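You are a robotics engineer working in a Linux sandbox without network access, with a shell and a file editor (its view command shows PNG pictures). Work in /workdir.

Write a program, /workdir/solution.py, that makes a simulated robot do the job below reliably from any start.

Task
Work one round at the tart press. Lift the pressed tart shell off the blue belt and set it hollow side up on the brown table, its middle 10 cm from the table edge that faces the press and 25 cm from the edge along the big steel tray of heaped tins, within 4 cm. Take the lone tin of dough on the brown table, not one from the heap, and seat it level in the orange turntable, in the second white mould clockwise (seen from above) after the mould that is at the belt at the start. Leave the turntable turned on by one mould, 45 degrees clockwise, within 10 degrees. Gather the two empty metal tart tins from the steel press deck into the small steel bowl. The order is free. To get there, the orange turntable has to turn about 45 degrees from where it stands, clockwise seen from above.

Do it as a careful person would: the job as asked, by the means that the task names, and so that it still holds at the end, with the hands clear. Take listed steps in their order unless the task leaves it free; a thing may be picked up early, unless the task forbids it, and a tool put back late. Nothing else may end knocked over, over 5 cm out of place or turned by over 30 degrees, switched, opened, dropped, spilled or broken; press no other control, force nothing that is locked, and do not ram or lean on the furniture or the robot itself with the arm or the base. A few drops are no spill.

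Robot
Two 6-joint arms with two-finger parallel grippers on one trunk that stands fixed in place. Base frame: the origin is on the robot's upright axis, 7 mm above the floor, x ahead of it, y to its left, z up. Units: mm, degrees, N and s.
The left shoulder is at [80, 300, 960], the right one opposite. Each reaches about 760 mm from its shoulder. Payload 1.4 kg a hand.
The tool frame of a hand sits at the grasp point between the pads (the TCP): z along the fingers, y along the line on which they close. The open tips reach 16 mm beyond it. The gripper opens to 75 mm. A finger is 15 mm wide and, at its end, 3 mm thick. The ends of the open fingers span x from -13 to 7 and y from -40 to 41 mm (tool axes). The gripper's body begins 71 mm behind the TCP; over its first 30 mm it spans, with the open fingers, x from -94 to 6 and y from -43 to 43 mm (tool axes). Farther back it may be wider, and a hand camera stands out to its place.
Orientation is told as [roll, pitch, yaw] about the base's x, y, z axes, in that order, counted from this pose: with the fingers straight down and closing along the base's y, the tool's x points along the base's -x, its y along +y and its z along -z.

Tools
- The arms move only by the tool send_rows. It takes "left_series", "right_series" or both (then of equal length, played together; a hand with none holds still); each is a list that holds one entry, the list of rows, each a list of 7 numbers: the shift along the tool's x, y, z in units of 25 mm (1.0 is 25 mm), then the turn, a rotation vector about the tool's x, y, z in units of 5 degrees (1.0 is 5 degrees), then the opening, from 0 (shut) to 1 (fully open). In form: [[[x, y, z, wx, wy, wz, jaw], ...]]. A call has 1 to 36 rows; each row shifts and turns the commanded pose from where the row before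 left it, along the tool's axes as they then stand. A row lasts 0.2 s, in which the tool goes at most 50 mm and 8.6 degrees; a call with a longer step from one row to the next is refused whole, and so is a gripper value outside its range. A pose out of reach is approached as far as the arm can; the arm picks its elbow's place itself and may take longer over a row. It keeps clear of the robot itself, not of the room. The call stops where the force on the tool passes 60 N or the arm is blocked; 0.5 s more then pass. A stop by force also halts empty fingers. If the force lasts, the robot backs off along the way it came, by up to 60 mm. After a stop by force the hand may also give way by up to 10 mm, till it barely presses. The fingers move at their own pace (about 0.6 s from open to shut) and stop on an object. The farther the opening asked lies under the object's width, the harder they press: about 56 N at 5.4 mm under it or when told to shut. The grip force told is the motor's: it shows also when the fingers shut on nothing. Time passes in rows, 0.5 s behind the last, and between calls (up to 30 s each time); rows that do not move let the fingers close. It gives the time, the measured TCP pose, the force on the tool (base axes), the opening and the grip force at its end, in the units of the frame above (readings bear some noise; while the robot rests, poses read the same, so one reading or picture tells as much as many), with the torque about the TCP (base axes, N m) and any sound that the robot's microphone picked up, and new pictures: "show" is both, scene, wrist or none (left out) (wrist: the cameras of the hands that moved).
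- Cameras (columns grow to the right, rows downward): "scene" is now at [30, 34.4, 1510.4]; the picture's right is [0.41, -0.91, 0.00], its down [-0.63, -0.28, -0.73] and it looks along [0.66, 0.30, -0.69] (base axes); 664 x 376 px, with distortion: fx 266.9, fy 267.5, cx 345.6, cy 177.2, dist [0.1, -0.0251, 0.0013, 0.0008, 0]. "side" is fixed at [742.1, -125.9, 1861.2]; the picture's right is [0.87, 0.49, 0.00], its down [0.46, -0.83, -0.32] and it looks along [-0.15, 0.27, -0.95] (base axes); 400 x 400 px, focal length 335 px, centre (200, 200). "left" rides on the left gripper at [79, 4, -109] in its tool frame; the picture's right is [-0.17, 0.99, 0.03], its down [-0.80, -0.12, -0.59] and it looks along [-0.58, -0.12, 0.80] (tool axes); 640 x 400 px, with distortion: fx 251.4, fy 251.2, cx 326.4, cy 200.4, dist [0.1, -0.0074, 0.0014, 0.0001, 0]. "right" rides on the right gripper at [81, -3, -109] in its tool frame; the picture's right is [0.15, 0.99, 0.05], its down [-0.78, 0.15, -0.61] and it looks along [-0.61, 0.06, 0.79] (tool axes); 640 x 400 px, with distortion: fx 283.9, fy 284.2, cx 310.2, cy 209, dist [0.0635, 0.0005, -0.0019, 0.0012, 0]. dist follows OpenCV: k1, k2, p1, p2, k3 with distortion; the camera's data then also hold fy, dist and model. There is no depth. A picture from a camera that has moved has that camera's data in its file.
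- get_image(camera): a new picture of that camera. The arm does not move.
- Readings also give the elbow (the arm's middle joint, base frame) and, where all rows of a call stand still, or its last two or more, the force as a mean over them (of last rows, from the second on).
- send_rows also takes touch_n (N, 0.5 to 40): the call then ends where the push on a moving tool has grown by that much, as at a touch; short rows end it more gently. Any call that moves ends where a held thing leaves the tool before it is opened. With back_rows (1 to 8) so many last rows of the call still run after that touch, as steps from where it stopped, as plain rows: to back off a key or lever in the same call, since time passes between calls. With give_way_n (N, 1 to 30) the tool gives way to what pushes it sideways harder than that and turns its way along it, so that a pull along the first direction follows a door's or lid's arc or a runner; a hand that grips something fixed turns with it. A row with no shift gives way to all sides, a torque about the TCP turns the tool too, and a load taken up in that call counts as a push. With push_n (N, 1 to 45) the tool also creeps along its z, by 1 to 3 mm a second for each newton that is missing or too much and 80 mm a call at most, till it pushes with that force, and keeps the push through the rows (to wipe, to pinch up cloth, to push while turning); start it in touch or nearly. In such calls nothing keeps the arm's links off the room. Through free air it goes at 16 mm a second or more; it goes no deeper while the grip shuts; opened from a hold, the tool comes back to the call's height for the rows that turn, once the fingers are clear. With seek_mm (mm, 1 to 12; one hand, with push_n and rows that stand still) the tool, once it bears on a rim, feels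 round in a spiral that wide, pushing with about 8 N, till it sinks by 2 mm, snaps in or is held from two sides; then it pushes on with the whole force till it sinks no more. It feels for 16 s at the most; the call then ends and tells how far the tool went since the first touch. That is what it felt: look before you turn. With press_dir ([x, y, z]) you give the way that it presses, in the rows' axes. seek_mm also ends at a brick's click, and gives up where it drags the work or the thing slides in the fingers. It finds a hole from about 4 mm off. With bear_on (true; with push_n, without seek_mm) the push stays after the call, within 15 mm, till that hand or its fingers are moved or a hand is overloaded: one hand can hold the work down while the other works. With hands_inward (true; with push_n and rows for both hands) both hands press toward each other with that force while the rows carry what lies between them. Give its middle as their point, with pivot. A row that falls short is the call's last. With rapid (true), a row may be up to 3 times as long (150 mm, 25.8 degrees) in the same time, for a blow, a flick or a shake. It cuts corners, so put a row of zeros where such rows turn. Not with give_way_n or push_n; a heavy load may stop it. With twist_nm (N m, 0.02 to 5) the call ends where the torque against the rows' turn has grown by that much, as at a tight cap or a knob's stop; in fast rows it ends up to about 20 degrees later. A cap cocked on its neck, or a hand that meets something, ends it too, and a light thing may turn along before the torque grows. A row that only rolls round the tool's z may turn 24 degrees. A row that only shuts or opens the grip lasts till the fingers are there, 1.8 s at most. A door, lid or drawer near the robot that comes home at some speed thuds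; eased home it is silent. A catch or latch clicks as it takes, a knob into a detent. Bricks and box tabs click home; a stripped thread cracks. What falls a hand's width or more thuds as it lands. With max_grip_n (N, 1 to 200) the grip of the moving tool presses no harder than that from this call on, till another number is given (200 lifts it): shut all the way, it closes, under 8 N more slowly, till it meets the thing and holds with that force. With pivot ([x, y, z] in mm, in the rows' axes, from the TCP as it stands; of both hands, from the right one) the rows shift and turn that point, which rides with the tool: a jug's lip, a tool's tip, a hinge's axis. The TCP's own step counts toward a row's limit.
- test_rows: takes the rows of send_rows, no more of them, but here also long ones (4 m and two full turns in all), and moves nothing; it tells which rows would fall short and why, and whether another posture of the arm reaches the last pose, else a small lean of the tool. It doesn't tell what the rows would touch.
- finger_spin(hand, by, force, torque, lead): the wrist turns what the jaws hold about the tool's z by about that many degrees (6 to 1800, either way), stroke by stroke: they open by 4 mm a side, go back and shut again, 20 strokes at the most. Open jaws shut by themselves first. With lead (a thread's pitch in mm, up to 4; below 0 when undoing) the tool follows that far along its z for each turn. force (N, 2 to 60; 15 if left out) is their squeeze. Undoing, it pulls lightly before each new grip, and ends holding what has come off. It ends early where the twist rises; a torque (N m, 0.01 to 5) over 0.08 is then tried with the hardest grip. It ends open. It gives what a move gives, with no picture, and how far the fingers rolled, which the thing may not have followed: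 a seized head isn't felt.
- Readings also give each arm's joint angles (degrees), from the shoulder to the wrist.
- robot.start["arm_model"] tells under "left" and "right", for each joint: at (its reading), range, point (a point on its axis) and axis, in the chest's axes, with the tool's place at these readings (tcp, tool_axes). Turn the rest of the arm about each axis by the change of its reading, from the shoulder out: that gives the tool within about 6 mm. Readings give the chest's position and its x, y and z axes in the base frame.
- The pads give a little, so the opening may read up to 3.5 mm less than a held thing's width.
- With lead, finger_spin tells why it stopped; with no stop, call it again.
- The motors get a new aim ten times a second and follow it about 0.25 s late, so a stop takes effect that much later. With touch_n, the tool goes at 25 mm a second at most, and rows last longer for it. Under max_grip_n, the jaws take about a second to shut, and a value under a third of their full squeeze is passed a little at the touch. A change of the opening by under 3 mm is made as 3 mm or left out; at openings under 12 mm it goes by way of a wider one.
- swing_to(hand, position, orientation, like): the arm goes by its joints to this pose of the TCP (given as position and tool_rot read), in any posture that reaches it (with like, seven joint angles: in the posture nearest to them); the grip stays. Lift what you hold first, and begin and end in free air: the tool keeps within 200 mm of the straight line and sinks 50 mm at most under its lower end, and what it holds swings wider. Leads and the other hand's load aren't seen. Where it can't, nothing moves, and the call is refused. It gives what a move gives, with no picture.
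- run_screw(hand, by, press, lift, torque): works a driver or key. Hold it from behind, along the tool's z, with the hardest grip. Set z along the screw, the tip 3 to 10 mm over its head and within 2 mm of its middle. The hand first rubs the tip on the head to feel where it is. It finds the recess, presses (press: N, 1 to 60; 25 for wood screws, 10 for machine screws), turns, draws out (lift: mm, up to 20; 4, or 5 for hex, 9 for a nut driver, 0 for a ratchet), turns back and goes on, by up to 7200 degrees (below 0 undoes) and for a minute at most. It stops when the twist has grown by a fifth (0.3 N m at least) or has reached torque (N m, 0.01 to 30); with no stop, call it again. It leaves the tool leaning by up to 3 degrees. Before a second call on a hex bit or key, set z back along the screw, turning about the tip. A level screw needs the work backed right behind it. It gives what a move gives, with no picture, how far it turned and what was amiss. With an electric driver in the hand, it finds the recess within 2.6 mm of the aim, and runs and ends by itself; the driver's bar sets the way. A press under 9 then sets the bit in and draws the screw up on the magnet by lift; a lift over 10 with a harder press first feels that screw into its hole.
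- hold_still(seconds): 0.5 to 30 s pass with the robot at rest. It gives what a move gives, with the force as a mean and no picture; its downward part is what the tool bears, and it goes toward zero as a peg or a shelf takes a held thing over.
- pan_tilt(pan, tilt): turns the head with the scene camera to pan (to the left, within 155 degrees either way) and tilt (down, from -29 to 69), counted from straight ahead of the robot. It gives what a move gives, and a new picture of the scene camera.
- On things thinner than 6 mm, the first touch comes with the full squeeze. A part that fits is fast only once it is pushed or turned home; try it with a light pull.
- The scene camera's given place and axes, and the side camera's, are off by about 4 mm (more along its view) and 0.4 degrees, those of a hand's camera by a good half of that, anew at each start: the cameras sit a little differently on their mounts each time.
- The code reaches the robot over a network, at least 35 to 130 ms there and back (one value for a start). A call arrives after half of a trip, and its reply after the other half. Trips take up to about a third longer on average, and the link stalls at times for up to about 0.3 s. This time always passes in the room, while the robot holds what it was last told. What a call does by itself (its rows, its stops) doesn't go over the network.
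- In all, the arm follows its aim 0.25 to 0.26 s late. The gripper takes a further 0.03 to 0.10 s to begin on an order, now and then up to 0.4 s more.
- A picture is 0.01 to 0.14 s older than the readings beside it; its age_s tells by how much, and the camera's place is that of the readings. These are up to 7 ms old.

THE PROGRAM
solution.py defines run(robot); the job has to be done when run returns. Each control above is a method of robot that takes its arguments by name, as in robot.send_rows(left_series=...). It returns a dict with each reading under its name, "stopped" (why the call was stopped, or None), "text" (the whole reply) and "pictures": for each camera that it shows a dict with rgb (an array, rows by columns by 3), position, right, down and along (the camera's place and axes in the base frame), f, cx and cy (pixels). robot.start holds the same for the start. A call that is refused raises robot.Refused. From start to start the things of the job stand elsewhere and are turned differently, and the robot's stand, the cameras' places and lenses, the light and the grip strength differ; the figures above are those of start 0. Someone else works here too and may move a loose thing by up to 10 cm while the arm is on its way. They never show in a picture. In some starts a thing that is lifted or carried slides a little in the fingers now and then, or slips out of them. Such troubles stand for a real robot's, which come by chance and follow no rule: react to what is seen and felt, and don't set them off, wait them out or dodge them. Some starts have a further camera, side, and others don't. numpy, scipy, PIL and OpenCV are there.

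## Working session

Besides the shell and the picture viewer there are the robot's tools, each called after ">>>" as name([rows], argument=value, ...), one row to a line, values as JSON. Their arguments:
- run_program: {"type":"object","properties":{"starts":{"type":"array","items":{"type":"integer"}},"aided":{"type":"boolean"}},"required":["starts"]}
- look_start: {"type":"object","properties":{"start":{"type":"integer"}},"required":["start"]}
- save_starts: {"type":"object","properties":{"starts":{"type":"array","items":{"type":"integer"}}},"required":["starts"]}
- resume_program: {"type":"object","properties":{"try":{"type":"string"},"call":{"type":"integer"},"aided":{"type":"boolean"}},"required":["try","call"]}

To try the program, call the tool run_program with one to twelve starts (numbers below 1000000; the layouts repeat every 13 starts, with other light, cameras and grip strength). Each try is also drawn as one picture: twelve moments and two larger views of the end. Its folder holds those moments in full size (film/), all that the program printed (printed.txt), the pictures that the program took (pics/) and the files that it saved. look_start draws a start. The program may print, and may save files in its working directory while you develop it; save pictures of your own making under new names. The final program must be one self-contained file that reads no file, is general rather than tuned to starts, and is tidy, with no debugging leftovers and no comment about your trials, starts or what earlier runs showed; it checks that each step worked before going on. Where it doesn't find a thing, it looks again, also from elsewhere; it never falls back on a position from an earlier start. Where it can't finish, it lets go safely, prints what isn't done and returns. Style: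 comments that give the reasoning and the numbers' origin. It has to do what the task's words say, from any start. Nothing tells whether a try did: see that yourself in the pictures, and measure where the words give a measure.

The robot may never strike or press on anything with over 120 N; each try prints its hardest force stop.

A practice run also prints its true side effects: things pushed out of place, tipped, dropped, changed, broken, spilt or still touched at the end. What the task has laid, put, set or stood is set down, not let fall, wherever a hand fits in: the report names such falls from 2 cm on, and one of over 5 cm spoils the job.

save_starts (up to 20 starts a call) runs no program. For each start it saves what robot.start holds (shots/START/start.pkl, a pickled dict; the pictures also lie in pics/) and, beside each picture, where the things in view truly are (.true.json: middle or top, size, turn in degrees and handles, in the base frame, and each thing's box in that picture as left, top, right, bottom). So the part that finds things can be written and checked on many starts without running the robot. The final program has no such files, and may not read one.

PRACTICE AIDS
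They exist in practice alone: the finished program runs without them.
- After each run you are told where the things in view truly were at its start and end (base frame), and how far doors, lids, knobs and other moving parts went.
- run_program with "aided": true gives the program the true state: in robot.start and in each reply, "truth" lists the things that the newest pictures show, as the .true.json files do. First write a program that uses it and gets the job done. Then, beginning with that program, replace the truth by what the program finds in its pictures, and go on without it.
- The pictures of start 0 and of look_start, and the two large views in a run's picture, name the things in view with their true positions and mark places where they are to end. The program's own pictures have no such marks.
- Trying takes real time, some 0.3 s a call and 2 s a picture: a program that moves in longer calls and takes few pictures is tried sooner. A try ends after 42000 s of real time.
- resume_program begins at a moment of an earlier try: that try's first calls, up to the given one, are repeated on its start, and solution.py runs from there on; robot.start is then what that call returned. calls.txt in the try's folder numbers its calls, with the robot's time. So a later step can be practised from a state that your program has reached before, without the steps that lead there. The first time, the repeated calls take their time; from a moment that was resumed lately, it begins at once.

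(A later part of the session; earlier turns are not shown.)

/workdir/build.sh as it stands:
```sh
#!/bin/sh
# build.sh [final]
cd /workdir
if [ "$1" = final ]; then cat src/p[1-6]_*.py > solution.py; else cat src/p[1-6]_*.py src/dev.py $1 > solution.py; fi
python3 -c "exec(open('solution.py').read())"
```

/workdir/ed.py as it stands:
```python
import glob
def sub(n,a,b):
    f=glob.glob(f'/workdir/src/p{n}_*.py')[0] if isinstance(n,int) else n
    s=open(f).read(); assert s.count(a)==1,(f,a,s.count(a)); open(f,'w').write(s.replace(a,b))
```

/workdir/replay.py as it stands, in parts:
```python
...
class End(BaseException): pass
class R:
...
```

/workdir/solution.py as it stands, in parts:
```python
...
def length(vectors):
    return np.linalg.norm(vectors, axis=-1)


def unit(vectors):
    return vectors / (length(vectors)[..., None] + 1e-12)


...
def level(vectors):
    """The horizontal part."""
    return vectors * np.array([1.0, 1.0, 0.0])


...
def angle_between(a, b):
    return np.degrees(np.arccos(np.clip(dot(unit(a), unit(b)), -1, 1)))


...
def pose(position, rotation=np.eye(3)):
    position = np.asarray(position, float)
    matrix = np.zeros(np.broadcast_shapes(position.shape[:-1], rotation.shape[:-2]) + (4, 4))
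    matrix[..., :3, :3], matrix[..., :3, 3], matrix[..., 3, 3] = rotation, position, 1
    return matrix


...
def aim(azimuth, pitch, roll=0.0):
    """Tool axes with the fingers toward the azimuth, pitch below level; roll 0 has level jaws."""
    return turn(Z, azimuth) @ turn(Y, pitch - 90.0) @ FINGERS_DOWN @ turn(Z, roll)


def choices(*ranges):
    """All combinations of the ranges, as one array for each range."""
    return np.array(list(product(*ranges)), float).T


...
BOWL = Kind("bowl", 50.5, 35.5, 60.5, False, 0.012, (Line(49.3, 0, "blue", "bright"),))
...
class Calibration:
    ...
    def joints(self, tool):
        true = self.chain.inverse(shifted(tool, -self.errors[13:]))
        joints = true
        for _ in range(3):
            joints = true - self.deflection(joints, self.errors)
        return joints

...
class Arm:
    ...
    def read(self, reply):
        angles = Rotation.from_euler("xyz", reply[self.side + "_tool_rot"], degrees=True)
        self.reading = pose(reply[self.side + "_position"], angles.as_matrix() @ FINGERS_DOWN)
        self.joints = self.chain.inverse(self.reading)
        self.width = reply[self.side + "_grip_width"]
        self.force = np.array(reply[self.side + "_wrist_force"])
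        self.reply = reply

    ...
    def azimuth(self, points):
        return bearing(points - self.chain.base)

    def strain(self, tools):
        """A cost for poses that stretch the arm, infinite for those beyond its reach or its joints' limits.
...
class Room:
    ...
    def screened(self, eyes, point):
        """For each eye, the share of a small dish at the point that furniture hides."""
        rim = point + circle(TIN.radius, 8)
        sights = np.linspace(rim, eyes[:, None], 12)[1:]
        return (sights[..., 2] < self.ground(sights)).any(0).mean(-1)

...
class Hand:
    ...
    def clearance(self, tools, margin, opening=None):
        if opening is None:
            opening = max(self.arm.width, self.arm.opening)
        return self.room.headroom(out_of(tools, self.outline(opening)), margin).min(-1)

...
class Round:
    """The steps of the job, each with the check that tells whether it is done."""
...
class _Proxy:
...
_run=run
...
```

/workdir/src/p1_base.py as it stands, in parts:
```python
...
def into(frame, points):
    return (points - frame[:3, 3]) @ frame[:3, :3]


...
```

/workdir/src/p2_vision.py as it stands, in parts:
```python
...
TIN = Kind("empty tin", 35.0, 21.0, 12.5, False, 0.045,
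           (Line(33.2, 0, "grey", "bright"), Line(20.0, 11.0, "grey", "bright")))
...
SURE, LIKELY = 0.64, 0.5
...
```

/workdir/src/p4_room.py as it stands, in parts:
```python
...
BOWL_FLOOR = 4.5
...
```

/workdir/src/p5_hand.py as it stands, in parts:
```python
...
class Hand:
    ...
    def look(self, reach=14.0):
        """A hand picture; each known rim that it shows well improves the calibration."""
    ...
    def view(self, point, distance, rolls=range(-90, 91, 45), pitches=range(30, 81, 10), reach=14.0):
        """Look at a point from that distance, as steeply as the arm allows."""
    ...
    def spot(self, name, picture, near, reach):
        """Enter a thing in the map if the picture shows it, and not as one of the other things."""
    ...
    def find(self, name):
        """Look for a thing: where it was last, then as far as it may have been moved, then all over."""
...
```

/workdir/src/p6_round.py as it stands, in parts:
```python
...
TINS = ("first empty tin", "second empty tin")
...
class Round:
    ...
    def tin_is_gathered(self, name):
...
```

```bash
cd /workdir && python3 mon.py runs/029_start47 2 1 42 45 78 52 && cat src/p4_room.py
```

```text
# ---------------------------------------------------------------- the work place

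# The press's build in its own frame: the origin is on the turntable's axis at the
# level of deck and table, x runs along the belt and y away from the operator.
# Measured in pictures from several sides; boxes are x from, to, y from, to, top.
DECK = (-260, 282, -224, 85, 0)
FREE_DECK = (80, 282, -224, -55, 0)     # the corner that turntable and belt leave open
TABLE = (369, 900, -440, 85, 0)
FREE_TABLE = (369, 630, -440, -88, 0)   # its open part within the arm's reach
WORK_AREA = (30, 630, -440, 85, 0)      # all that things are carried over
BELT = (195, 540, -52, 85, 77.5)        # its top at x = 0; it falls by BELT_SLOPE
BELT_SLOPE = 0.05
BELT_END = (560, 900, -50, 85, 30)      # where shells lie that the belt has run off
FITTINGS = (
    BELT_END,
    (195, 275, -67, -50, 60),           # guide bar before the belt
    (300, 560, -88, -50, 35),           # the belt's knob and foot
    (30, 110, 10, 85, 100),             # sweep arm
    (-260, 900, 85, 700, 900),          # column, guard, cylinder, controls and trays behind
    (320, 1100, -1000, -445, 100),      # the tray of heaped tins
)
PLATE_RADIUS, PLATE_TOP = 186.0, 39.0
MOULD_CIRCLE, MOULD_FLOOR, MOULD_TOP = 135.0, 57.5, 70.0
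BOWL_FLOOR = 4.5


@dataclass(eq=False)
class Spot:
    """Where a dish rests: its rim's middle, and the doubt of that sideways (infinite: to be sought)."""
    kind: Kind
    centre: np.ndarray
    doubt: float
    missed: bool = False    # whether a close picture has failed to show it


class Room:
    """The map of the work place, made from a head picture."""

    def __init__(self, picture):
        axis, mould_bearing = self.find_turntable(picture)
        corner, heading = self.find_table(picture, pose(axis, turn(Z, self.find_belt(picture, axis))))
        self.frame = pose(axis, turn(Z, heading))
        self.axis, self.level = axis, axis[2]
        self.shell_goal = corner + turn(Z, heading) @ [100.0, 250.0, SHELL.height]
        # Two moulds clockwise from the one that lies nearest to the belt's direction.
        self.first_bearing = heading + wrap(mould_bearing - heading, 45) - 90
        self.set_turn(0.0, doubt=1.0)
        self.things = {}
        self.tins_in_bowl = 0

    @staticmethod
    def find_turntable(picture):
        """The foot of its axis and the bearing of a mould; the moulds' spacing gives the height."""
        plan = plane_grid(1200, 8) + 850 * Z    # any bench height will do to begin with
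        # The room is mostly grey, so its median is the colour cast. Beyond that,
        # orange has over 40 % more red than green, pastry and yellow labels under 30 %.
        red, yellow = (picture.colour(hue, plan) - np.median(picture.channels[hue])
                       for hue in ("redness", "yellowness"))
        orange = gaussian_filter(1.0 * picture.shows(plan) * (red > 0.3) * (yellow > 0.5), 12, mode="constant")
        for _ in range(3):    # the largest patches first
            near = plan.reshape(-1, 3)[orange.argmax()] + 20 * Z
            moulds = [mould.centre for mould in picture.find(MOULD, near, 240)]
            if len(moulds) >= 4:
                break
            orange *= length(plan - near) > PLATE_RADIUS
        else:
            raise Trouble("the turntable is not in view")

        def spokes(fit):
            return np.array([picture.at_height(mould, fit[2]) for mould in moulds]) - fit

        fit = least_squares(lambda f: length(spokes(f)) - MOULD_CIRCLE, near, loss="soft_l1")
        true = np.abs(fit.fun) < 4
        if true.sum() < 4:
            raise Trouble("the moulds seen do not form the turntable's circle")
        phase = np.angle(np.exp(8j * np.radians(bearing(spokes(fit.x)[true]))).sum(), deg=True) / 8
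        return fit.x - MOULD_TOP * Z, phase

    @staticmethod
    def find_belt(picture, axis):
        """The belt's direction, to a degree or two; its middle lies 2.7 degrees to the left of that."""
        around = plane_grid(600, 5)
        points = axis + around + 58 * Z
        blueness = -picture.colour("redness", points) - picture.colour("yellowness", points)
        blue = picture.shows(points) & (blueness > 0.8) & (length(around) < 600)    # twice as blue as red
        if blue.sum() * 5 ** 2 < 15000:    # under half of its area
            raise Trouble("the belt is not in view")
        return bearing(around[blue].mean(0)) - 2.7

    @staticmethod
    def find_table(picture, frame):
        """The corner between the edge that faces the press and the edge along the tray, and its heading."""
        # Seen from the robot, the brown ends at the board's lower edges, 11 mm under its top.
        edges = np.r_[np.linspace(20 * Y, 320 * Y, 30), np.linspace(20 * X, 320 * X, 30)] - 11 * Z
        outward = np.repeat([-X, -Y], 30, axis=0)

        def pixels(fit, points):
            return picture.pixels(out_of(frame @ pose([*fit[:2], 0], turn(Z, fit[2])), points))

        fit = np.array([TABLE[0], TABLE[2], 0.0])
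        for reach in (16, 4):
            normals = across(unit(pixels(fit, edges + np.cross(Z, outward)) - pixels(fit, edges)))
            normals *= np.sign(dot(normals, pixels(fit, edges + outward) - pixels(fit, edges)))[:, None]
            marks, strength = picture.snap(pixels(fit, edges), normals, reach, "redness", "outline")
            best = least_squares(lambda f: dot(pixels(f, edges) - marks, normals), fit, loss="soft_l1")
            fit = best.x
        if ((np.abs(best.fun) < 1.5) & (strength > 0.04)).reshape(2, -1).mean(1).min() < 0.5:
            raise Trouble("the table's edges are not in view")
        return out_of(frame, [*fit[:2], 0]), bearing(frame[:3, 0]) + fit[2]

    def set_turn(self, turned, doubt):
        """Note how far clockwise the turntable has gone; the mould for the tin comes first."""
        self.turned = turned
        self.moulds = out_of(pose(self.axis + MOULD_TOP * Z, turn(Z, self.first_bearing - turned)),
                             circle(MOULD_CIRCLE, 8))
        self.pins = [Spot(PIN, mould + (MOULD_FLOOR - MOULD_TOP) * Z, doubt) for mould in self.moulds]

    def middle(self, box):
        return out_of(self.frame, [(box[0] + box[1]) / 2, (box[2] + box[3]) / 2, 0])

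    def within(self, box, points, margin=0.0):
        x, y, _ = np.moveaxis(into(self.frame, points), -1, 0)
        return (x > box[0] - margin) & (x < box[1] + margin) & (y > box[2] - margin) & (y < box[3] + margin)

    def ground(self, points, margin=0.0):
        """The height of the furniture under points, all of it widened by a margin."""
        tops = np.where(self.within(BELT, points, margin),
                        BELT[4] - BELT_SLOPE * into(self.frame, points)[..., 0], -self.level)
        for box in (DECK, TABLE, *FITTINGS):
            tops = np.where(self.within(box, points, margin), np.maximum(tops, box[4]), tops)
        spokes = level(points - self.axis)
        aside = wrap(bearing(spokes) - self.first_bearing + self.turned, 45)
        off_mould = np.abs(length(spokes) * np.exp(1j * np.radians(aside)) - MOULD_CIRCLE)
        recess = np.interp(off_mould + margin, (TIN.foot + 2, TIN.radius + 2), (MOULD_FLOOR, MOULD_TOP))
        turntable = np.maximum(tops, np.where(off_mould < MOULD.radius + margin, recess, PLATE_TOP))
        return self.level + np.where(length(spokes) < PLATE_RADIUS + margin, turntable, tops)

    def headroom(self, points, margin, ignore=None):
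        """How high points are over the furniture and over the things that stand on it."""
        tops = self.ground(points, margin)
        for spot in self.things.values():
            if spot is not ignore and np.isfinite(spot.doubt):
                kind, rim = spot.kind, spot.centre[2]
                floor = self.level + BOWL_FLOOR + TIN.height * self.tins_in_bowl if kind is BOWL else rim
                off = length(level(points - spot.centre))
                dish = np.interp(off + margin, (kind.foot - 2, kind.radius - 2), (floor, rim))
                tops = np.where(off < kind.radius + margin, np.maximum(tops, dish), tops)
        return points[..., 2] - tops

    def screened(self, eyes, point):
        """For each eye, the share of a small dish at the point that furniture hides."""
        rim = point + circle(TIN.radius, 8)
        sights = np.linspace(rim, eyes[:, None], 12)[1:]
        return (sights[..., 2] < self.ground(sights)).any(0).mean(-1)

    def may_rest(self, kind, point):
        """Whether a thing of this round can lie there, rather than one that only looks like it."""
        if length(level(point - self.axis)) < PLATE_RADIUS:
            return kind is DOUGH
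        if self.within(BELT, point):
            return kind is SHELL
        return (self.within(DECK, point) or self.within(TABLE, point)) and not self.within(BELT_END, point)

    def search(self, picture, kind, near, reach):
        """The resting dishes of a kind around a point; where one is expected, less of it need show."""
        if reach < kind.radius:
            heights, least, share = [near[2]], LIKELY, 0.5
        else:    # the belt is about as high as the moulds' floors
            grounds = np.array([0, PLATE_TOP, MOULD_FLOOR + 4] if kind.pastry else [0])
            heights, least, share = self.level + grounds + kind.height, SURE, 1.0
        found = []
        for height in heights:
            for one in picture.find(kind, level(near) + height * Z, reach, least, share):
                rests = self.ground(picture.at_height(one.centre, height)) + kind.height
                # The camera's height, known to 2 mm, tells the distance the better the steeper it looks.
                steepness = unit(picture.eye - one.centre)[2]
                picture.weigh(kind, one, picture.at_height(one.centre, rests), doubt=2 / steepness)
                if abs(rests - height) < 14 and self.may_rest(kind, one.centre):
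                    found.append(one)
        return distinct(found, kind.radius)

    def note(self, name, kind, centre, doubt):
        """Enter where a thing rests; if it has not moved, it stays the same landmark."""
        centre = level(centre) + (max(self.ground(centre), self.level) + kind.height) * Z
        known = self.things.get(name)
        if known and np.isfinite(known.doubt + doubt) and length(centre - known.centre) < 10:
            known.centre = centre
        else:
            self.things[name] = Spot(kind, centre, doubt)
```

View /workdir/tmp/a.png

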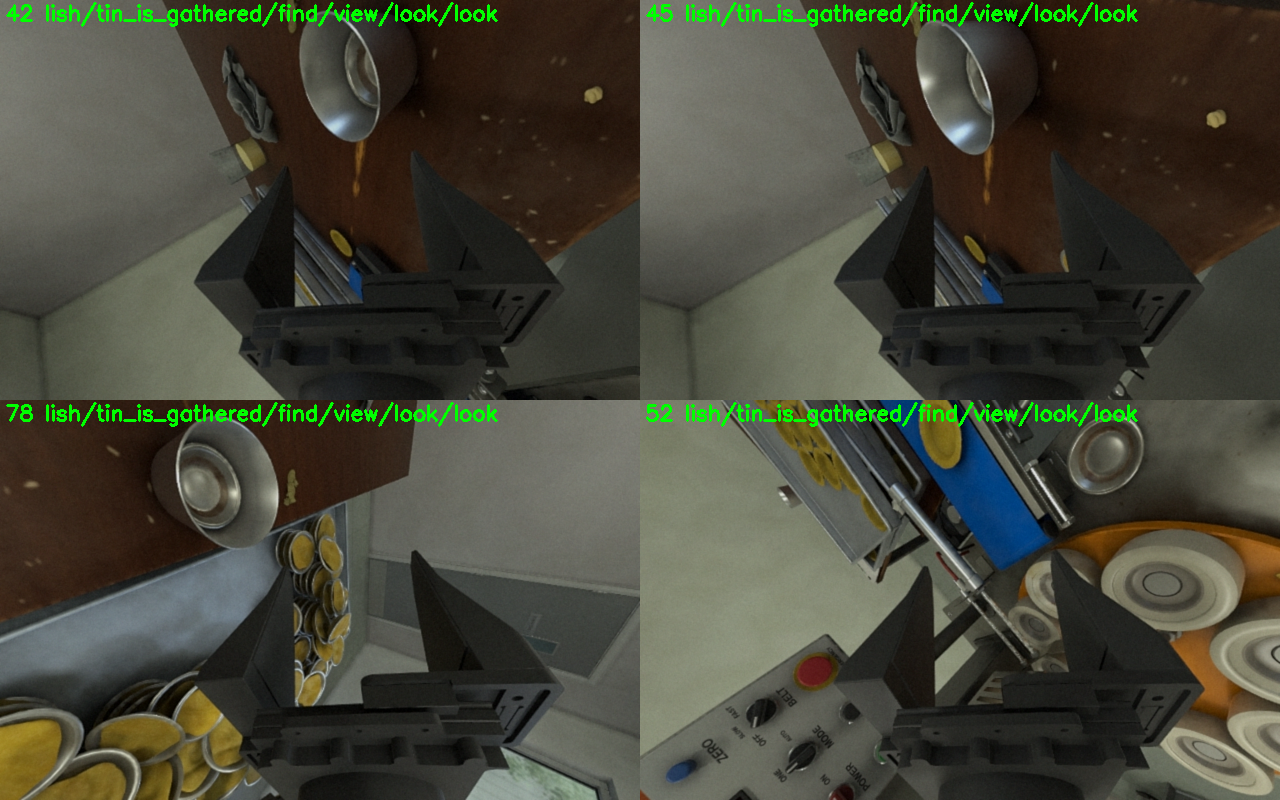

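```bash
cd /workdir && cat src/p3_arm.py; cat smoke.py replay.py t35.py; cat src/dev.py
```

```text
# ---------------------------------------------------------------- the arm

OPEN = 75.0
TIP = np.array([-1.0, 0.0, 16.0])    # midway between the finger ends, in the tool frame


class Chain:
    """An arm's kinematics as the readings have them.

    The angles used here are: azimuth, shoulder from upright, elbow from straight,
    wrist pitch from straight, wrist swing to the left, and roll.
    """
    # The arm model's ranges in these angles, less 3 degrees. The elbow stays bent,
    # since rows fall short at the least error when the arm is straight.
    LOW = np.array([-145.0, -85.0, 7.0, -71.0, -85.0, -115.0])
    HIGH = np.array([145.0, 115.0, 158.0, 98.0, 85.0, 115.0])

    def __init__(self, model, chest):
        point, axis = np.array(model["point"]) + chest, np.array(model["axis"])
        wrist = point[5] + axis[5] * dot(point[6] - point[5], axis[5])
        self.base = np.array([point[0, 0], point[0, 1], point[1, 2]])
        self.links = length(np.diff([self.base, point[1], point[3], point[4], wrist], axis=0))
        self.tool = np.array(model["tool_axes"]) @ (np.array(model["tcp"]) + chest - wrist)

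    def forward(self, joints):
        angles = np.moveaxis(joints, -1, 0)
        axes = turn(Z, angles[0])
        place = self.base + self.links[0] * axes[..., 0]
        for link in (1, 2, 3):
            axes = axes @ turn(Y, angles[link])
            place = place + self.links[link] * axes[..., 2]
        axes = axes @ turn(X, -angles[4]) @ turn(Z, angles[5])
        return pose(place + axes @ self.tool, axes)

    def inverse(self, tool):
        """The angles for a pose, elbow up; toward one out of reach, 3 mm short of a straight arm."""
        neck, upper, fore, knuckle = self.links
        fingers, back = tool[..., :3, 2], tool[..., :3, 0]
        wrist = tool[..., :3, 3] - tool[..., :3, :3] @ self.tool - self.base
        ahead = unit(level(wrist))
        swing = np.arcsin(np.clip(dot(fingers, np.cross(Z, ahead)), -1, 1))
        pitch = np.arctan2(dot(fingers, ahead), fingers[..., 2]) % (2 * np.pi)
        far = dot(wrist, ahead) - neck - knuckle * np.sin(pitch)
        high = wrist[..., 2] - knuckle * np.cos(pitch)
        elbow = np.arccos(np.clip((far ** 2 + high ** 2 - upper ** 2 - fore ** 2)
                                  / (2 * upper * fore), -1, 0.976))
        shoulder = np.arctan2(far, high) - np.arctan2(fore * np.sin(elbow),
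                                                      upper + fore * np.cos(elbow))
        unrolled = ahead * np.cos(pitch)[..., None] - Z * np.sin(pitch)[..., None]
        roll = np.arctan2(dot(np.cross(unrolled, back), fingers), dot(unrolled, back))
        angles = [np.radians(bearing(wrist)), shoulder, elbow, pitch - shoulder - elbow, swing, roll]
        return np.degrees(np.stack(angles, -1))


class Calibration:
    """Where the hand truly is for given readings, fitted to all that its camera has seen.

    The unknowns are an offset and a gain for each joint, the wrist's droop under
    the gripper's weight, a shift that also takes up the head camera's error, and
    how far each rim truly lies beside the place where it was first believed to be.
    """
    # The spreads follow from the stated 2 to 6 degrees at the hand. Its own
    # weight bends the arm down by a degree or two and some millimetres.
    SPREAD = np.r_[1.0, 1.5, 1.5, 2.5, 2.5, 3.0, [0.015] * 6, 1.0, 8.0, 8.0, 8.0]
    USUAL = np.r_[np.zeros(12), 1.5, 0.0, 0.0, -5.0]
    MID_POSTURE = np.array([0.0, 45.0, 50.0, 60.0, 0.0, 0.0])

    def __init__(self, chain):
        self.chain = chain
        self.errors = self.USUAL.copy()
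        self.landmarks = {}
        self.sightings = []

    def deflection(self, joints, errors):
        angles = errors[:6] + errors[6:12] * (joints - self.MID_POSTURE)
        angles[..., 3] += errors[12] * np.sin(np.radians(joints[..., 1:4].sum(-1)))
        return angles

    def tool(self, joints, errors=None):
        errors = self.errors if errors is None else errors
        return shifted(self.chain.forward(joints + self.deflection(joints, errors)), errors[13:])

    def joints(self, tool):
        true = self.chain.inverse(shifted(tool, -self.errors[13:]))
        joints = true
        for _ in range(3):
            joints = true - self.deflection(joints, self.errors)
        return joints

    def add(self, joints, eye, seen, spot):
        """Note where a resting rim was seen from a posture, by the calibration so far."""
        number = self.landmarks.setdefault(spot, (len(self.landmarks), spot.centre, spot.doubt))[0]
        distance, ray = length(seen - eye), unit(seen - eye)
        along = np.outer(ray, ray)
        # The direction is good to a pixel and the millimetre of play in the joints.
        # As the elbow straightens beyond 35 degrees, the hand strays by half a millimetre a degree.
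        play = 1 + max(35 - joints[2], 0) / 2
        weight = ((np.eye(3) - along) / (play + distance / 400)
                  + along / (play + spot.kind.vagueness * distance))
        self.sightings.append((joints, np.r_[into(self.tool(joints), seen), 1], number, weight))

    def fit(self):
        joints, seen, numbers, weights = map(np.array, zip(*self.sightings))
        _, believed, doubts = map(np.array, zip(*self.landmarks.values()))
        count = len(self.errors)

        def misses(unknowns):
            places = believed + doubts[:, None] * unknowns[count:].reshape(-1, 2) @ [X, Y]
            tools = self.tool(joints, self.USUAL + self.SPREAD * unknowns[:count])
            miss = np.einsum("nij,nj->ni", tools, seen)[:, :3] - places[numbers]
            return np.r_[np.einsum("nij,nj->ni", weights, miss).ravel(), unknowns]

        start = np.r_[(self.errors - self.USUAL) / self.SPREAD, np.zeros(2 * len(doubts))]
        best = least_squares(misses, start, loss="soft_l1", f_scale=1.5, ftol=1e-5).x
        self.errors = self.USUAL + self.SPREAD * best[:count]


def finger_corners(opening, side):
    """A finger's wedge in the tool frame, as the pictures show it: four corners at each of three levels."""
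    sections = ((16, -8, 7, 3), (-12, -26, 7, 7), (-65, -94, 7, 28))    # z, x from, x to, thickness
    return np.array([[(x, side * (opening / 2 + y), z) for x in (low, high) for y in (0, thick)]
                     for z, low, high, thick in sections], float)


class Arm:
    """One arm, commanded in true poses."""
    # Friction lets each joint rest about this many degrees short of its command.
    FRICTION = np.array([0.2, 0.75, 0.3, 0.35, 0.38, 0.3])

    def __init__(self, robot, side):
        self.robot, self.side = robot, side
        start = robot.start
        self.chain = Chain(start["arm_model"][side], np.array(start["chest position"]))
        self.calibration = Calibration(self.chain)
        self.read(start)
        camera = start["pictures"][side]
        self.given_mount = np.linalg.inv(self.reading) @ given_place(camera)
        self.mount = self.given_mount
        self.finger_pictures = []
        self.command = self.joints
        self.opening = min(self.width, OPEN)

    # What the arm knows

    def read(self, reply):
        angles = Rotation.from_euler("xyz", reply[self.side + "_tool_rot"], degrees=True)
        self.reading = pose(reply[self.side + "_position"], angles.as_matrix() @ FINGERS_DOWN)
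        self.joints = self.chain.inverse(self.reading)
        self.width = reply[self.side + "_grip_width"]
        self.force = np.array(reply[self.side + "_wrist_force"])
        self.reply = reply

    @property
    def tool(self):
        return self.calibration.tool(self.joints)

    @property
    def presses(self):
        """Whether the hand bears down on something; friction alone shows as up to 4 N upward."""
        return self.force[2] > 6

    def azimuth(self, points):
        return bearing(points - self.chain.base)

    def strain(self, tools):
        """A cost for poses that stretch the arm, infinite for those beyond its reach or its joints' limits.

        Under 45 degrees at the elbow the arm's height scatters by millimetres,
        and under 24 degrees less than 8 mm are left to correct with.
        """
        joints = self.calibration.joints(tools)
        short = length((self.calibration.tool(joints) - tools)[..., :3, 3])
        free = ((joints > Chain.LOW + 3) & (joints < Chain.HIGH - 3)).all(-1) & (short < 2)
        return np.where(free, np.interp(joints[..., 2], (12, 24, 45), (15, 3, 0)) + 5 * short, np.inf)

    def outline(self, opening):
        """Points over the fingers, the gripper's body and the camera, in the tool frame."""
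        parts = []
        for side in (1, -1):
            end, neck, root = finger_corners(opening, side)
            parts += [*np.linspace(end, neck, 8), *np.linspace(neck, root, 12)[1:]]
        parts.append(choices((-94, -44, 6), (-43, 0, 43), (-71, -100)).T)
        parts += [circle(40, 8) + [-44, 0, z] for z in (-130, -170)]
        # The camera is a cube of some 26 mm behind its lens.
        parts.append(out_of(self.mount, choices((-13, 13), (-13, 13), (-24, 2)).T))
        return np.concatenate(parts)

    # Looking

    def look(self):
        data = self.robot.get_image(camera=self.side)["pictures"][self.side]
        if self.width > OPEN - 1 and len(self.finger_pictures) < 5:
            self.finger_pictures.append(Picture(data, self.given_mount))
            self.fit_mount()
        self.joints = self.chain.inverse(given_place(data) @ np.linalg.inv(self.given_mount))
        tool = self.tool
        picture = Picture(data, tool @ self.mount)
        for side in (1, -1):
            picture.hide(out_of(tool, finger_corners(self.width, side).reshape(-1, 3)))
        picture.hide(out_of(tool, choices((-95, 9), (-70, 70), (-110, -64)).T))
        picture.hidden = cv2.dilate(picture.hidden, np.ones((7, 7)))
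        return picture

    def fit_mount(self):
        """Find the camera's place on the hand, given only to 2 or 3 mm, from the open fingers' outline."""
        # The measured outline of a finger from its root round the tip, counted from the pad's plane.
        corners = np.array([[6, 19.2, -42], [6, 6.9, -12.5], [6, 2.7, 11],
                            [0, 0, 18], [-14, 0, 8.1], [-26, 0, -10.2]]) + Y * OPEN / 2
        lens = self.finger_pictures[0]
        points, inward = [], []
        for side, first in product((1, -1), (0, 1, 3, 4)):
            ends = corners[first:first + 2] * [1, side, 1]
            points += list(np.linspace(*ends, 10)[1:-1])
            inward += [side * across(unit(np.diff(lens.pixels(ends), axis=0)[0]))] * 8
        points, inward = np.array(points), np.array(inward)
        shifts = plane_grid(6, 0.5).reshape(-1, 3) @ self.given_mount[:3, :3].T
        pixels = lens.pixels(points - shifts[:, None])
        contrast = sum(np.clip(picture.values("grey", pixels - 1.5 * inward)
                               - picture.values("grey", pixels + 1.5 * inward), -0.3, 0.3)
                       for picture in self.finger_pictures)
        shift = shifts[contrast.sum(1).argmax()]
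        for reach in (3, 2):
            marks, strength = map(np.array, zip(*[
                picture.snap(lens.pixels(points - shift), inward, reach, "grey", "outline")
                for picture in self.finger_pictures]))
            shift = least_squares(
                lambda s: np.r_[2 * dot(lens.pixels(points - s) - marks, inward)[strength > 0.06], s],
                shift, loss="soft_l1").x
        self.mount = shifted(self.given_mount, shift)

    # Moving

    def send(self, rows, **options):
        """Play rows of shift and turn; a stop or a row that falls short is trouble."""
        rows = [[*map(float, row), self.opening / OPEN] for row in rows]
        for first in range(0, len(rows), 36):
            try:
                reply = self.robot.send_rows(**{self.side + "_series": [rows[first:first + 36]]}, **options)
            except self.robot.Refused as refusal:
                raise Trouble(f"a move was refused: {refusal}") from refusal
            self.read(reply)
            if reply["stopped"] or "out of reach" in reply["text"]:
                self.command = self.joints
                raise Trouble(f"the {self.side} arm stopped: {reply['stopped'] or 'out of reach'}")

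    def anchor(self):
        """Rows are relative, so their errors add up; a swing on the spot sets the command anew."""
        tool = self.chain.forward(self.command)
        angles = Rotation.from_matrix(tool[:3, :3] @ FINGERS_DOWN).as_euler("xyz", degrees=True)
        with suppress(self.robot.Refused):    # the sum of the rows then stands for it, good to a degree
            self.read(self.robot.swing_to(hand=self.side, like=self.reply[self.side + "_joint angles"],
                                          position=tool[:3, 3].tolist(), orientation=angles.tolist()))

    def follow(self, postures, speed):
        """Go through postures at a speed in mm/s.

        The rows are laid out by the joints, so all lie within reach, and they
        start and end slowly, so that the soft arm does not swing past its aim.
        """
        corners = np.vstack([self.command, np.clip(postures, Chain.LOW, Chain.HIGH)])
        way = np.concatenate([np.linspace(a, b, 20) for a, b in zip(corners, corners[1:])])
        steps = self.rows_along(way)
        # A row lasts 0.2 s and may turn by 8.6 degrees; its units are 25 mm and 5 degrees.
        rows_needed = np.maximum(25 * length(steps[:, :3]) / (0.2 * speed), 5 * length(steps[:, 3:]) / 8)
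        progress = np.r_[0, np.cumsum(rows_needed)]
        pace = np.r_[0.5, np.ones(int(progress[-1])), 0.6, 0.25]
        stops = np.r_[0, np.cumsum(pace)] / pace.sum() * progress[-1]
        path = np.stack([np.interp(stops, progress, angles) for angles in way.T], -1)
        self.command = corners[-1]
        self.send(self.rows_along(path))

    def rows_along(self, postures):
        tools = self.chain.forward(postures)
        steps = np.linalg.inv(tools[:-1]) @ tools[1:]
        return np.c_[steps[:, :3, 3] / 25, Rotation.from_matrix(steps[:, :3, :3]).as_rotvec(degrees=True) / 5]

    def slide(self, tool, speed=60.0):
        """Go to a pose along a straight line."""
        line = self.calibration.joints(straight(self.tool, tool, 8))
        # A joint that has to move is led by most of its friction.
        moves = np.diff(np.vstack([self.joints, line]), axis=0) * len(line)
        self.follow(line + 0.8 * np.clip(moves, -self.FRICTION, self.FRICTION), speed)

    def settle(self, tool, tolerance=1.8, tries=4):
        """Nudge the command until the fingertips have got to the pose."""
        goal = self.calibration.joints(tool)
        for _ in range(tries):
            if length(out_of(self.tool, TIP) - out_of(tool, TIP)) < tolerance or self.presses:
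                break
            miss, lag = goal - self.joints, self.command - self.joints
            # A joint that is short keeps the lead it has shown to need, but not so much
            # that it would press on anything. One that is there is left at ease.
            lead = np.sign(miss) * np.clip(lag * np.sign(miss), 0.7 * self.FRICTION, 2 * self.FRICTION)
            self.follow([np.where(np.abs(miss) > 0.2 * self.FRICTION, goal + lead, goal + lag / 2)], 40.0)

    def land(self, tool, back):
        """Go to a pose short of which the hand may touch down, and ease back till it hardly presses."""
        self.slide(tool, 30.0)
        self.settle(tool, tolerance=2.5, tries=2)
        for _ in range(4):
            if not self.presses:
                break
            # Where it is stiffest, the arm gives by a millimetre for 3 N.
            tool = shifted(tool, self.force[2] / 4 * unit(back))
            self.follow([self.calibration.joints(tool)], 40.0)

    def set_jaws(self, opening, force=None):
        """Open or shut the fingers, and wait for them: a limited grip takes over a second."""
        self.opening = opening
        if force is None:
            self.send(np.zeros((3, 6)))
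        else:
            self.send(np.zeros((8, 6)), max_grip_n=force)

"""dry run against a fake robot: kinematics ideal, pictures from a log (only to catch crashes)"""
import replay,sys
exec(open('solution.py').read())
rr=replay.R(sys.argv[1])
try: _run(_Proxy(rr))
except replay.End: pass
_b.print('reached',rr.i,'of',len(rr.L))
if len(sys.argv)>2: _b.print('\n'.join(l[:200] for l in _TXT if int(l[1:l.index(']')])>=int(sys.argv[2])))
"""replay a logged run offline through the current sources (calls answered from the log, loosely)"""
import sys,numpy as np,mon
class End(BaseException): pass
class R:
    class Refused(Exception): pass
    def __init__(s,run,upto=None): s.L=mon.load(run); s.start=s.last=s.L[0]; s.i=0; s.upto=upto; s.extra=0
    def __getattr__(s,n):
        def g(**k):
            while True:
                if s.i+1>=len(s.L) or (s.upto and s.i+1>s.upto) or s.extra>400: raise End()
                r=s.L[s.i+1]
                if r.get('call')==n: s.i+=1; break
                if n=='swing_to' or (n=='send_rows' and r.get('call') in('get_image','pan_tilt')): r=s.last; s.extra+=1; break
                s.i+=1
                if 'left_position' in r: s.last=r
            if 'left_position' in r: s.last=r
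            return {k:v for k,v in r.items() if k not in('tag','call','args')}
        return g
import replay,sys,re
rn=sys.argv[1]
exec(open(rn+'/solution.py').read())
print=lambda *a:None
_mt=Round.measure_turn
def mt(self,tin):
    room=self.room; spoke=level(tin.centre-room.axis)
    room.set_turn(wrap(room.first_bearing - bearing(spoke)), doubt=np.inf)
    picture=self.hand.view(room.moulds[0],240)
    s=[(k,pin,seen) for k,pin in enumerate(room.pins) for seen in picture.find(PIN,pin.centre,35)[:1]]
    f=lambda pin,c: round(room.turned+wrap(bearing(pin.centre-room.axis)-bearing(c-room.axis)),1)
    tr=[t for r in rr.L[rr.i:] for t in r.get('truth',[]) if t['name']=='orange turntable']
    _b.print(rn[5:],'tin',round(room.turned,1),'r',round(length(spoke),1),[(k,float(f(p,x.centre)),float(f(p,picture.at_height(x.centre,p.centre[2])))) for k,p,x in s],{k:v for k,v in tr[0].items() if k not in('name','centre','box','size','handles','range','yaw','tilt')} if tr else '')
    raise replay.End()
Round.measure_turn=mt
rr=replay.R(rn)
try: _run(_Proxy(rr))
except replay.End: pass

# ======================= DEV HARNESS (not part of the final program)
import pickle as _pickle, traceback as _tb, builtins as _b
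np.set_printoptions(precision=1, suppress=True, linewidth=200)
_LOG=[]; _TXT=[]
def D(*a):
    _TXT.append(f"[{len(_LOG)-1}] "+" ".join(f"{x:.2f}" if isinstance(x,(float,np.floating)) else str(x) for x in a))
class _Proxy:
    def __init__(s,r): s._r=r; s.start=r.start; s.Refused=r.Refused; _LOG.append(dict(r.start,tag='start'))
    def __getattr__(s,n):
        f=getattr(s._r,n)
        def g(**k):
            tag='/'.join(fr.name for fr in _tb.extract_stack()[:-1] if fr.name not in('run','_run','<module>','_run_code','_run_module_as_main','send','follow','<lambda>','w'))
            try: r=f(**k)
            except Exception as e: D('REFUSED',n,e); _LOG.append(dict(tag='refused')); raise
            _LOG.append(dict(r,tag=tag[-40:],call=n,args=k))
            extra=[l for l in r.get('text','').split('\n') if l and not l.startswith(('left_','right_','chest','head','time','left joints','right joints'))]
            if extra and n!='get_image': D('   TEXT',tag[-40:],extra)
            return r
        return g
_run=run
def run(robot):
    try: _run(_Proxy(robot))
    finally:
        for r in _LOG:
            if 'pictures' in r: r['pictures']={c:dict(p,rgb=None,png=cv2.imencode('.png',np.asarray(p['rgb'])[:,:,::-1])[1]) for c,p in r['pictures'].items()}
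        _pickle.dump(_LOG,open('log.pkl','wb')); open('dbg.txt','w').write('\n'.join(_TXT)+'\n')
def print(*a): D('PRINT',*a); _b.print(*a)
_H={}
_TN={'empty tin':'browned tart tin','tin of dough':'tin of dough','bowl':'small steel bowl','tart shell':'tart shell'}
def _tru(kind,near):
    for r in _LOG[::-1]:
        if r.get('pictures'): break
    c=[t for t in r.get('truth',[]) if t['name']==_TN.get(kind.name)]
    if not c: return ''
    t=min(c,key=lambda t:length(np.array(t['centre'])-near)); return f"true-est {np.array(t['centre'])+(kind.height/2-.6)*Z-near} tilt {t.get('tilt')}"
def _hook(cls,name,after):
    o=getattr(cls,name)
    def w(s,*a,**k):
        n=len(_LOG); _H['n']=len(s.arm.calibration.sightings) if name=='look' else _H.get('n'); r=o(s,*a,**k); after(s,r,len(_LOG)-n,*a,**k); return r
    setattr(cls,name,w)
def _rp(s,p): return into(s.room.frame,p)
def _desc(s,t): q=s.arm.calibration.joints(t); return f"at {_rp(s,t[:3,3])} pitch {90-angle_between(t[:3,2],-Z):.0f} swing {wrap(bearing(t[:3,2])-s.arm.azimuth(t[:3,3])):.0f} roll {q[5]:.0f} elbow {q[2]:.0f}"
def _look(s,r,n,*a,**k):
    c=s.arm.calibration; sp=list(c.landmarks)
    D(' look',' '.join(f"{sp[k].kind.name.split()[-1]}{(c.tool(q)@v)[:3]-sp[k].centre}".replace(' ','_').replace('__','_').replace('[_','[') for q,v,k,w in c.sightings[_H['n']:]))
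    if s.load: D('  hold',s.hold[:3,3],100*s.hold[:3,2],'w',s.arm.width,_tru(s.origin.kind,(s.arm.tool@s.hold)[:3,3]))
_hook(Hand,'look',_look)
_hook(Hand,'spot',lambda s,r,n,name,pic,near,reach:D(' spot',name,reach,*((_rp(s,r.centre),'s',r.score,'lean',round(angle_between(r.normal,Z)),'el',round(90-angle_between(pic.eye-r.centre,Z)),_tru(s.room.things[name].kind,r.centre)) if r else ('NONE',_tru(s.room.things[name].kind,near)))))
_hook(Hand,'choose_grip',lambda s,r,n,sp,g:D('grip',sp.kind.name,_desc(s,r)))
_hook(Hand,'choose_release',lambda s,r,n,t,*a,**k:D('release',_desc(s,r),'rim',(r@s.hold)[:3,3]-t,'tilt',round(angle_between((r@s.hold)[:3,2],Z))))
_hook(Arm,'settle',lambda s,r,n,t,*a,**k:D('  settle',n,out_of(s.tool,TIP)-out_of(t,TIP),'F',np.array(s.reply['left_wrist_force'])))
_hook(Arm,'land',lambda s,r,n,t,*a,**k:D('  land',n,out_of(s.tool,TIP)-out_of(t,TIP),'F',s.force))
_hook(Arm,'set_jaws',lambda s,r,n,*a,**k:D('  jaws',a,s.width,s.reply['left_grasp_force']))
_hook(Round,'table_is_turned',lambda s,r,n:D('turned',s.room.turned))
_hook(Round,'calibrate',lambda s,r,n:D('cal',s.arm.calibration.errors[[0,1,2,3,4,5,12,13,14,15]],'mount',s.arm.mount[:3,3]-s.arm.given_mount[:3,3],'axis',s.room.axis,{k:(_rp(s,v.centre)[:2].round().tolist(),v.doubt) for k,v in s.room.things.items()}))
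```

```bash
cd /workdir && for r in runs/029_* runs/026_*; do echo $r $(grep -A2 "jaws (14,)" $r/dbg.txt | grep "spot bowl" | sed 's/.*15 \[\(.*\)\] s.*el \(.*\)/(\1) el \2/' | tr '\n' ' '); done; grep "cal " runs/029_start47/dbg.txt
```

```text
runs/029_start47 ( 565.1 -376.8 61. ) el 36 ( 566.4 -379.1 60.2) el 50
runs/029_start48 ( 530.3 -344.6 60.8) el 47 ( 530.8 -346.9 60.5) el 47
runs/029_start49 ( 559.6 -346.2 61.6) el 49 ( 557.9 -347.5 61.9) el 49
runs/029_start50 ( 565.5 -342.5 60.5) el 49 ( 564.9 -344.7 60.8) el 49
runs/029_start51 ( 515.6 -323.8 61.2) el 56 ( 515.2 -323.8 61. ) el 57
runs/029_start56 ( 498. -357.7 61.7) el 47 ( 497.7 -359.1 61.5) el 47
runs/029_start57 ( 493.8 -363. 58.4) el 72 ( 492.7 -363.2 58.6) el 72
runs/029_start59 ( 524.9 -334.9 61.7) el 49 ( 524.4 -335.6 61.5) el 48
runs/029_start60 ( 570.8 -373.7 62.7) el 48 ( 570.1 -373.7 61.5) el 48
runs/029_start69 ( 500.3 -362. 62.2) el 47 ( 499.5 -362.4 61.5) el 58
runs/029_start72 ( 525.7 -332. 60.7) el 48 ( 525. -332. 60.9) el 49
runs/026_start35 ( 533.7 -341. 60.7) el 46 ( 533.9 -341. 60.8) el 46
runs/026_start36 ( 564.4 -338.9 61.7) el 50 ( 560.8 -339.6 61.2) el 51
runs/026_start37 ( 566.4 -345.2 61.3) el 49 ( 564.2 -345.9 61.4) el 49
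runs/026_start38 ( 514. -322.6 61. ) el 56 ( 513.4 -323.4 61. ) el 56
runs/026_start39 ( 502.4 -360.9 60. ) el 56 ( 501.5 -361.3 60.3) el 56
runs/026_start40 ( 530. -375.4 62.7) el 56 ( 530. -375.9 62.5) el 55
runs/026_start41 ( 520.3 -355. 60.6) el 67 ( 519.3 -355.6 60.7) el 67
runs/026_start42 ( 495.8 -391.1 62.8) el 58 ( 496.2 -391.4 63.1) el 58
runs/026_start45 ( 555.6 -307.8 61.3) el 47 ( 555.8 -307.9 61.3) el 47
[16] cal [ 0.4 -1.2  0.1  0.   0.3 -1.1  1.4 -4.1 -1.  -1.4] mount [-2.4  3.3 -0.6] axis [567.7 516.1 815.7] {'first empty tin': ([167.0, -174.0], 3.0), 'second empty tin': ([181.0, -140.0], inf), 'tart shell': ([376.0, -2.0], 3.0), 'tin of dough': ([417.0, -220.0], 3.0), 'bowl': ([568.0, -378.0], 3.0)}
```

```bash
cd /workdir && cat > t36.py <<'EOF'
import replay,sys
rn=sys.argv[1]
exec(open(rn+'/solution.py').read())
print=lambda *a:None
_o=Round.tin_is_gathered
def tg(self,name):
    room,hand=self.room,self.hand
    last=room.things[name]
    if not(np.isinf(last.doubt) and length(level(last.centre - room.things["bowl"].centre)) < BOWL.radius): return _o(self,name)
    point=room.things['bowl'].centre; s=hand
    _b.print(rn,'dist',length(level(point-s.arm.chain.base)))
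    for distance in (200,240,280,320):
        swing, pitch, roll, aside = choices((-25, 0, 25), range(30,81,10), range(-90,91,45), (-0.4, 0, 0.4))
        axes = aim(s.arm.azimuth(point) + swing, pitch, roll)
        rays = np.einsum("nij,nj->ni", axes, unit(aside[:, None] * Y + Z - 0.27 * X))
        tools = pose(point - distance * rays - axes @ s.arm.mount[:3, 3], axes)
        st=s.arm.strain(tools)
        costs = (angle_between(rays, -Z) / 8 + np.abs(swing) / 25 + 3 * np.abs(aside)
                 + np.abs(roll - s.arm.joints[5]) / 200 + st / 3
                 + 8 * room.screened(point - distance * rays, point)
                 + np.where(s.clearance(tools, margin=15) > 22, 0, np.inf))
        el=90-angle_between(rays,-Z)
        _b.print(' ',distance,[(int(el[i]),int(pitch[i]),int(roll[i]),float(aside[i]),round(float(costs[i]),1),round(float(st[i]),1)) for i in costs.argsort()[:4]],'steepest',int(el[np.isfinite(costs)].max()))
    raise replay.End()
Round.tin_is_gathered=tg
rr=replay.R(rn)
try: _run(_Proxy(rr))
except replay.End: pass
EOF
for s in 47 48 60 56; do python3 t36.py runs/029_start$s & done; wait
```

```text
runs/029_start47 dist 752.9065772885034
  200 [(49, 30, 90, -0.4, 8.2, 2.6), (28, 30, -90, 0.0, 8.6, 0.0), (38, 40, -90, 0.0, 9.1, 1.9), (49, 30, -90, 0.4, 10.6, 7.1)] steepest 49
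  240 [(38, 40, 90, 0.0, 7.6, 0.0), (38, 40, -90, 0.0, 7.9, 1.3), (49, 30, 90, -0.4, 7.9, 1.8), (49, 30, 90, -0.4, 8.2, 5.4)] steepest 49
  280 [(38, 40, 90, 0.0, 6.6, 0.0), (49, 30, 90, -0.4, 6.9, 1.7), (38, 40, -90, 0.0, 7.5, 0.0), (28, 30, 90, 0.0, 7.7, 0.0)] steepest 49
  320 [(38, 40, 90, 0.0, 6.6, 0.0), (49, 30, 90, -0.4, 6.6, 0.7), (38, 40, -90, 0.0, 7.5, 0.0), (28, 30, 90, 0.0, 7.7, 0.0)] steepest 49
runs/029_start48 dist 698.6274554632846
  200 [(47, 50, 90, 0.0, 5.7, 1.1), (49, 30, 90, -0.4, 6.3, 0.0), (47, 50, 90, 0.0, 6.3, 0.0), (58, 40, 90, -0.4, 6.5, 1.1)] steepest 58
  240 [(47, 50, 90, 0.0, 5.3, 0.0), (58, 40, 90, -0.4, 5.9, 2.4), (49, 30, 90, -0.4, 6.3, 0.0), (47, 50, 90, 0.0, 6.3, 0.0)] steepest 58
  280 [(47, 50, 90, 0.0, 5.3, 0.0), (58, 40, 90, -0.4, 5.8, 1.8), (49, 30, 90, -0.4, 6.3, 0.0), (38, 40, 90, 0.0, 6.5, 0.0)] steepest 58
  320 [(47, 50, 90, 0.0, 5.3, 0.0), (58, 40, 90, -0.4, 5.7, 1.7), (49, 30, 90, -0.4, 6.3, 0.0), (47, 50, -90, 0.0, 6.4, 0.5)] steepest 58
runs/029_start60 dist 760.250523205519
  200 [(49, 30, 90, -0.4, 8.0, 2.2), (28, 30, -90, 0.0, 8.6, 0.0), (38, 40, -90, 0.0, 9.2, 2.4), (18, 30, 45, 0.0, 10.6, 1.2)] steepest 49
  240 [(49, 30, 90, -0.4, 7.1, 2.5), (38, 40, 90, 0.0, 7.5, 0.0), (49, 30, 90, -0.4, 7.8, 1.4), (38, 40, -90, 0.0, 8.0, 1.7)] steepest 49
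  280 [(38, 40, 90, 0.0, 6.5, 0.0), (49, 30, 90, -0.4, 6.6, 1.0), (38, 40, -90, 0.0, 7.4, 0.0), (49, 30, 90, -0.4, 7.6, 1.0)] steepest 49
  320 [(49, 30, 90, -0.4, 6.3, 0.1), (38, 40, 90, 0.0, 6.5, 0.0), (38, 40, -90, 0.0, 7.4, 0.0), (49, 30, 90, -0.4, 7.6, 0.9)] steepest 49
runs/029_start56 dist 675.9174771213502
  200 [(47, 50, 90, 0.0, 5.4, 0.1), (58, 40, 90, -0.4, 5.7, 1.7), (58, 40, 90, -0.4, 6.2, 0.0), (47, 50, -90, 0.0, 6.3, 0.0)] steepest 58
  240 [(47, 50, 90, 0.0, 5.4, 0.0), (58, 40, 90, -0.4, 5.6, 1.2), (58, 40, 90, -0.4, 6.2, 0.0), (47, 50, -90, 0.0, 6.3, 0.0)] steepest 58
  280 [(47, 50, 90, 0.0, 5.4, 0.0), (58, 40, 90, -0.4, 5.5, 1.0), (47, 50, -90, 0.0, 6.3, 0.0), (49, 30, 90, -0.4, 6.3, 0.0)] steepest 58
  320 [(47, 50, 90, 0.0, 5.4, 0.0), (58, 40, 90, -0.4, 5.6, 1.2), (47, 50, -90, 0.0, 6.3, 0.0), (49, 30, 90, -0.4, 6.3, 0.0)] steepest 58
```

```bash
cd /workdir && cp -r src old/src_029 && python3 - <<'EOF'
from ed import sub
sub(5,'''    def view(self, point, distance, rolls=range(-90, 91, 45), pitches=range(30, 81, 10), reach=14.0):
        """Look at a point from that distance, as steeply as the arm allows."""''',
'''    def view(self, point, distance, rolls=range(-90, 91, 45), pitches=range(30, 81, 10),
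             reach=14.0, flattest=0.0):
        """Look at a point from that distance, as steeply as the arm allows."""''')
sub(5,'''                 + 8 * self.room.screened(point - distance * rays, point)
''','''                 + 8 * self.room.screened(point - distance * rays, point)
                 + 8 * (angle_between(rays, -Z) > 90 - flattest)
''')
sub(6,'''    def tin_is_gathered(self, name):
        room, hand = self.room, self.hand
        if name not in room.things:
            return True
        last = room.things[name]
        if np.isinf(last.doubt) and length(level(last.centre - room.things["bowl"].centre)) < BOWL.radius:
            # It left the fingers over the bowl. Two tins nest and look like one,
            # so it also has to show that none has jumped out.
            bowl, picture = hand.find("bowl").centre, self.arm.look()
            inside = bowl + (BOWL_FLOOR + TIN.height - BOWL.height) * Z
            if picture.find(TIN, inside, 12, LIKELY, 0.5, lean=10.0) and not hand.spot(name, picture, bowl, 160):
                del room.things[name]
                room.tins_in_bowl += 1
                return True
        hand.find(name)
        return False
''','''    def tin_is_gathered(self, name):
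        things = self.room.things
        if name not in things:
            return True
        left_over_bowl = (np.isinf(things[name].doubt)
                          and length(level(things[name].centre - things["bowl"].centre)) < BOWL.radius)
        if left_over_bowl and self.tin_shows_in_bowl(name):
            del things[name]
            self.room.tins_in_bowl += 1
            return True
        self.hand.find(name)
        return False

    def tin_shows_in_bowl(self, name):
        bowl = self.hand.find("bowl").centre
        inside = bowl + (BOWL_FLOOR + TIN.height - BOWL.height) * Z
        for distance in (240, 200, 300):
            # Seen at under 45 degrees, half of the tin is hidden by the bowl's wall.
            picture = self.hand.view(bowl, distance, flattest=45)
            if picture.find(TIN, inside, 12, LIKELY, 0.5, lean=10.0):
                # Two tins nest and look like one, so it also has to show that none has jumped out.
                return not self.hand.spot(name, picture, bowl, 160)
        return False
''')
sub(6,'''        front_tin, rear_tin = (
            (f"put the {name} into the bowl", partial(self.tin_is_gathered, name), partial(self.gather_tin, name))
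            for name in sorted(TINS, key=lambda name: into(self.room.frame, self.room.things[name].centre)[1]))
''','''        front_tin, rear_tin = (
            (f"put the {tin} into the bowl", partial(self.tin_is_gathered, tin), partial(self.gather_tin, tin))
            for tin in sorted(TINS, key=lambda tin: into(self.room.frame, self.room.things[tin].centre)[1]))
''')
EOF
./build.sh && python3 smoke.py runs/013_start21 | tail -1; python3 smoke.py runs/029_start48 | tail -3; cat src/p[1-6]*.py | awk 'length>111{print FILENAME": "length": "$0}'
```

```text
reached 182 of 183
Trouble: the tart shell is not between the fingers.
Trouble: the tart shell does not show where it was.
reached 153 of 154
```

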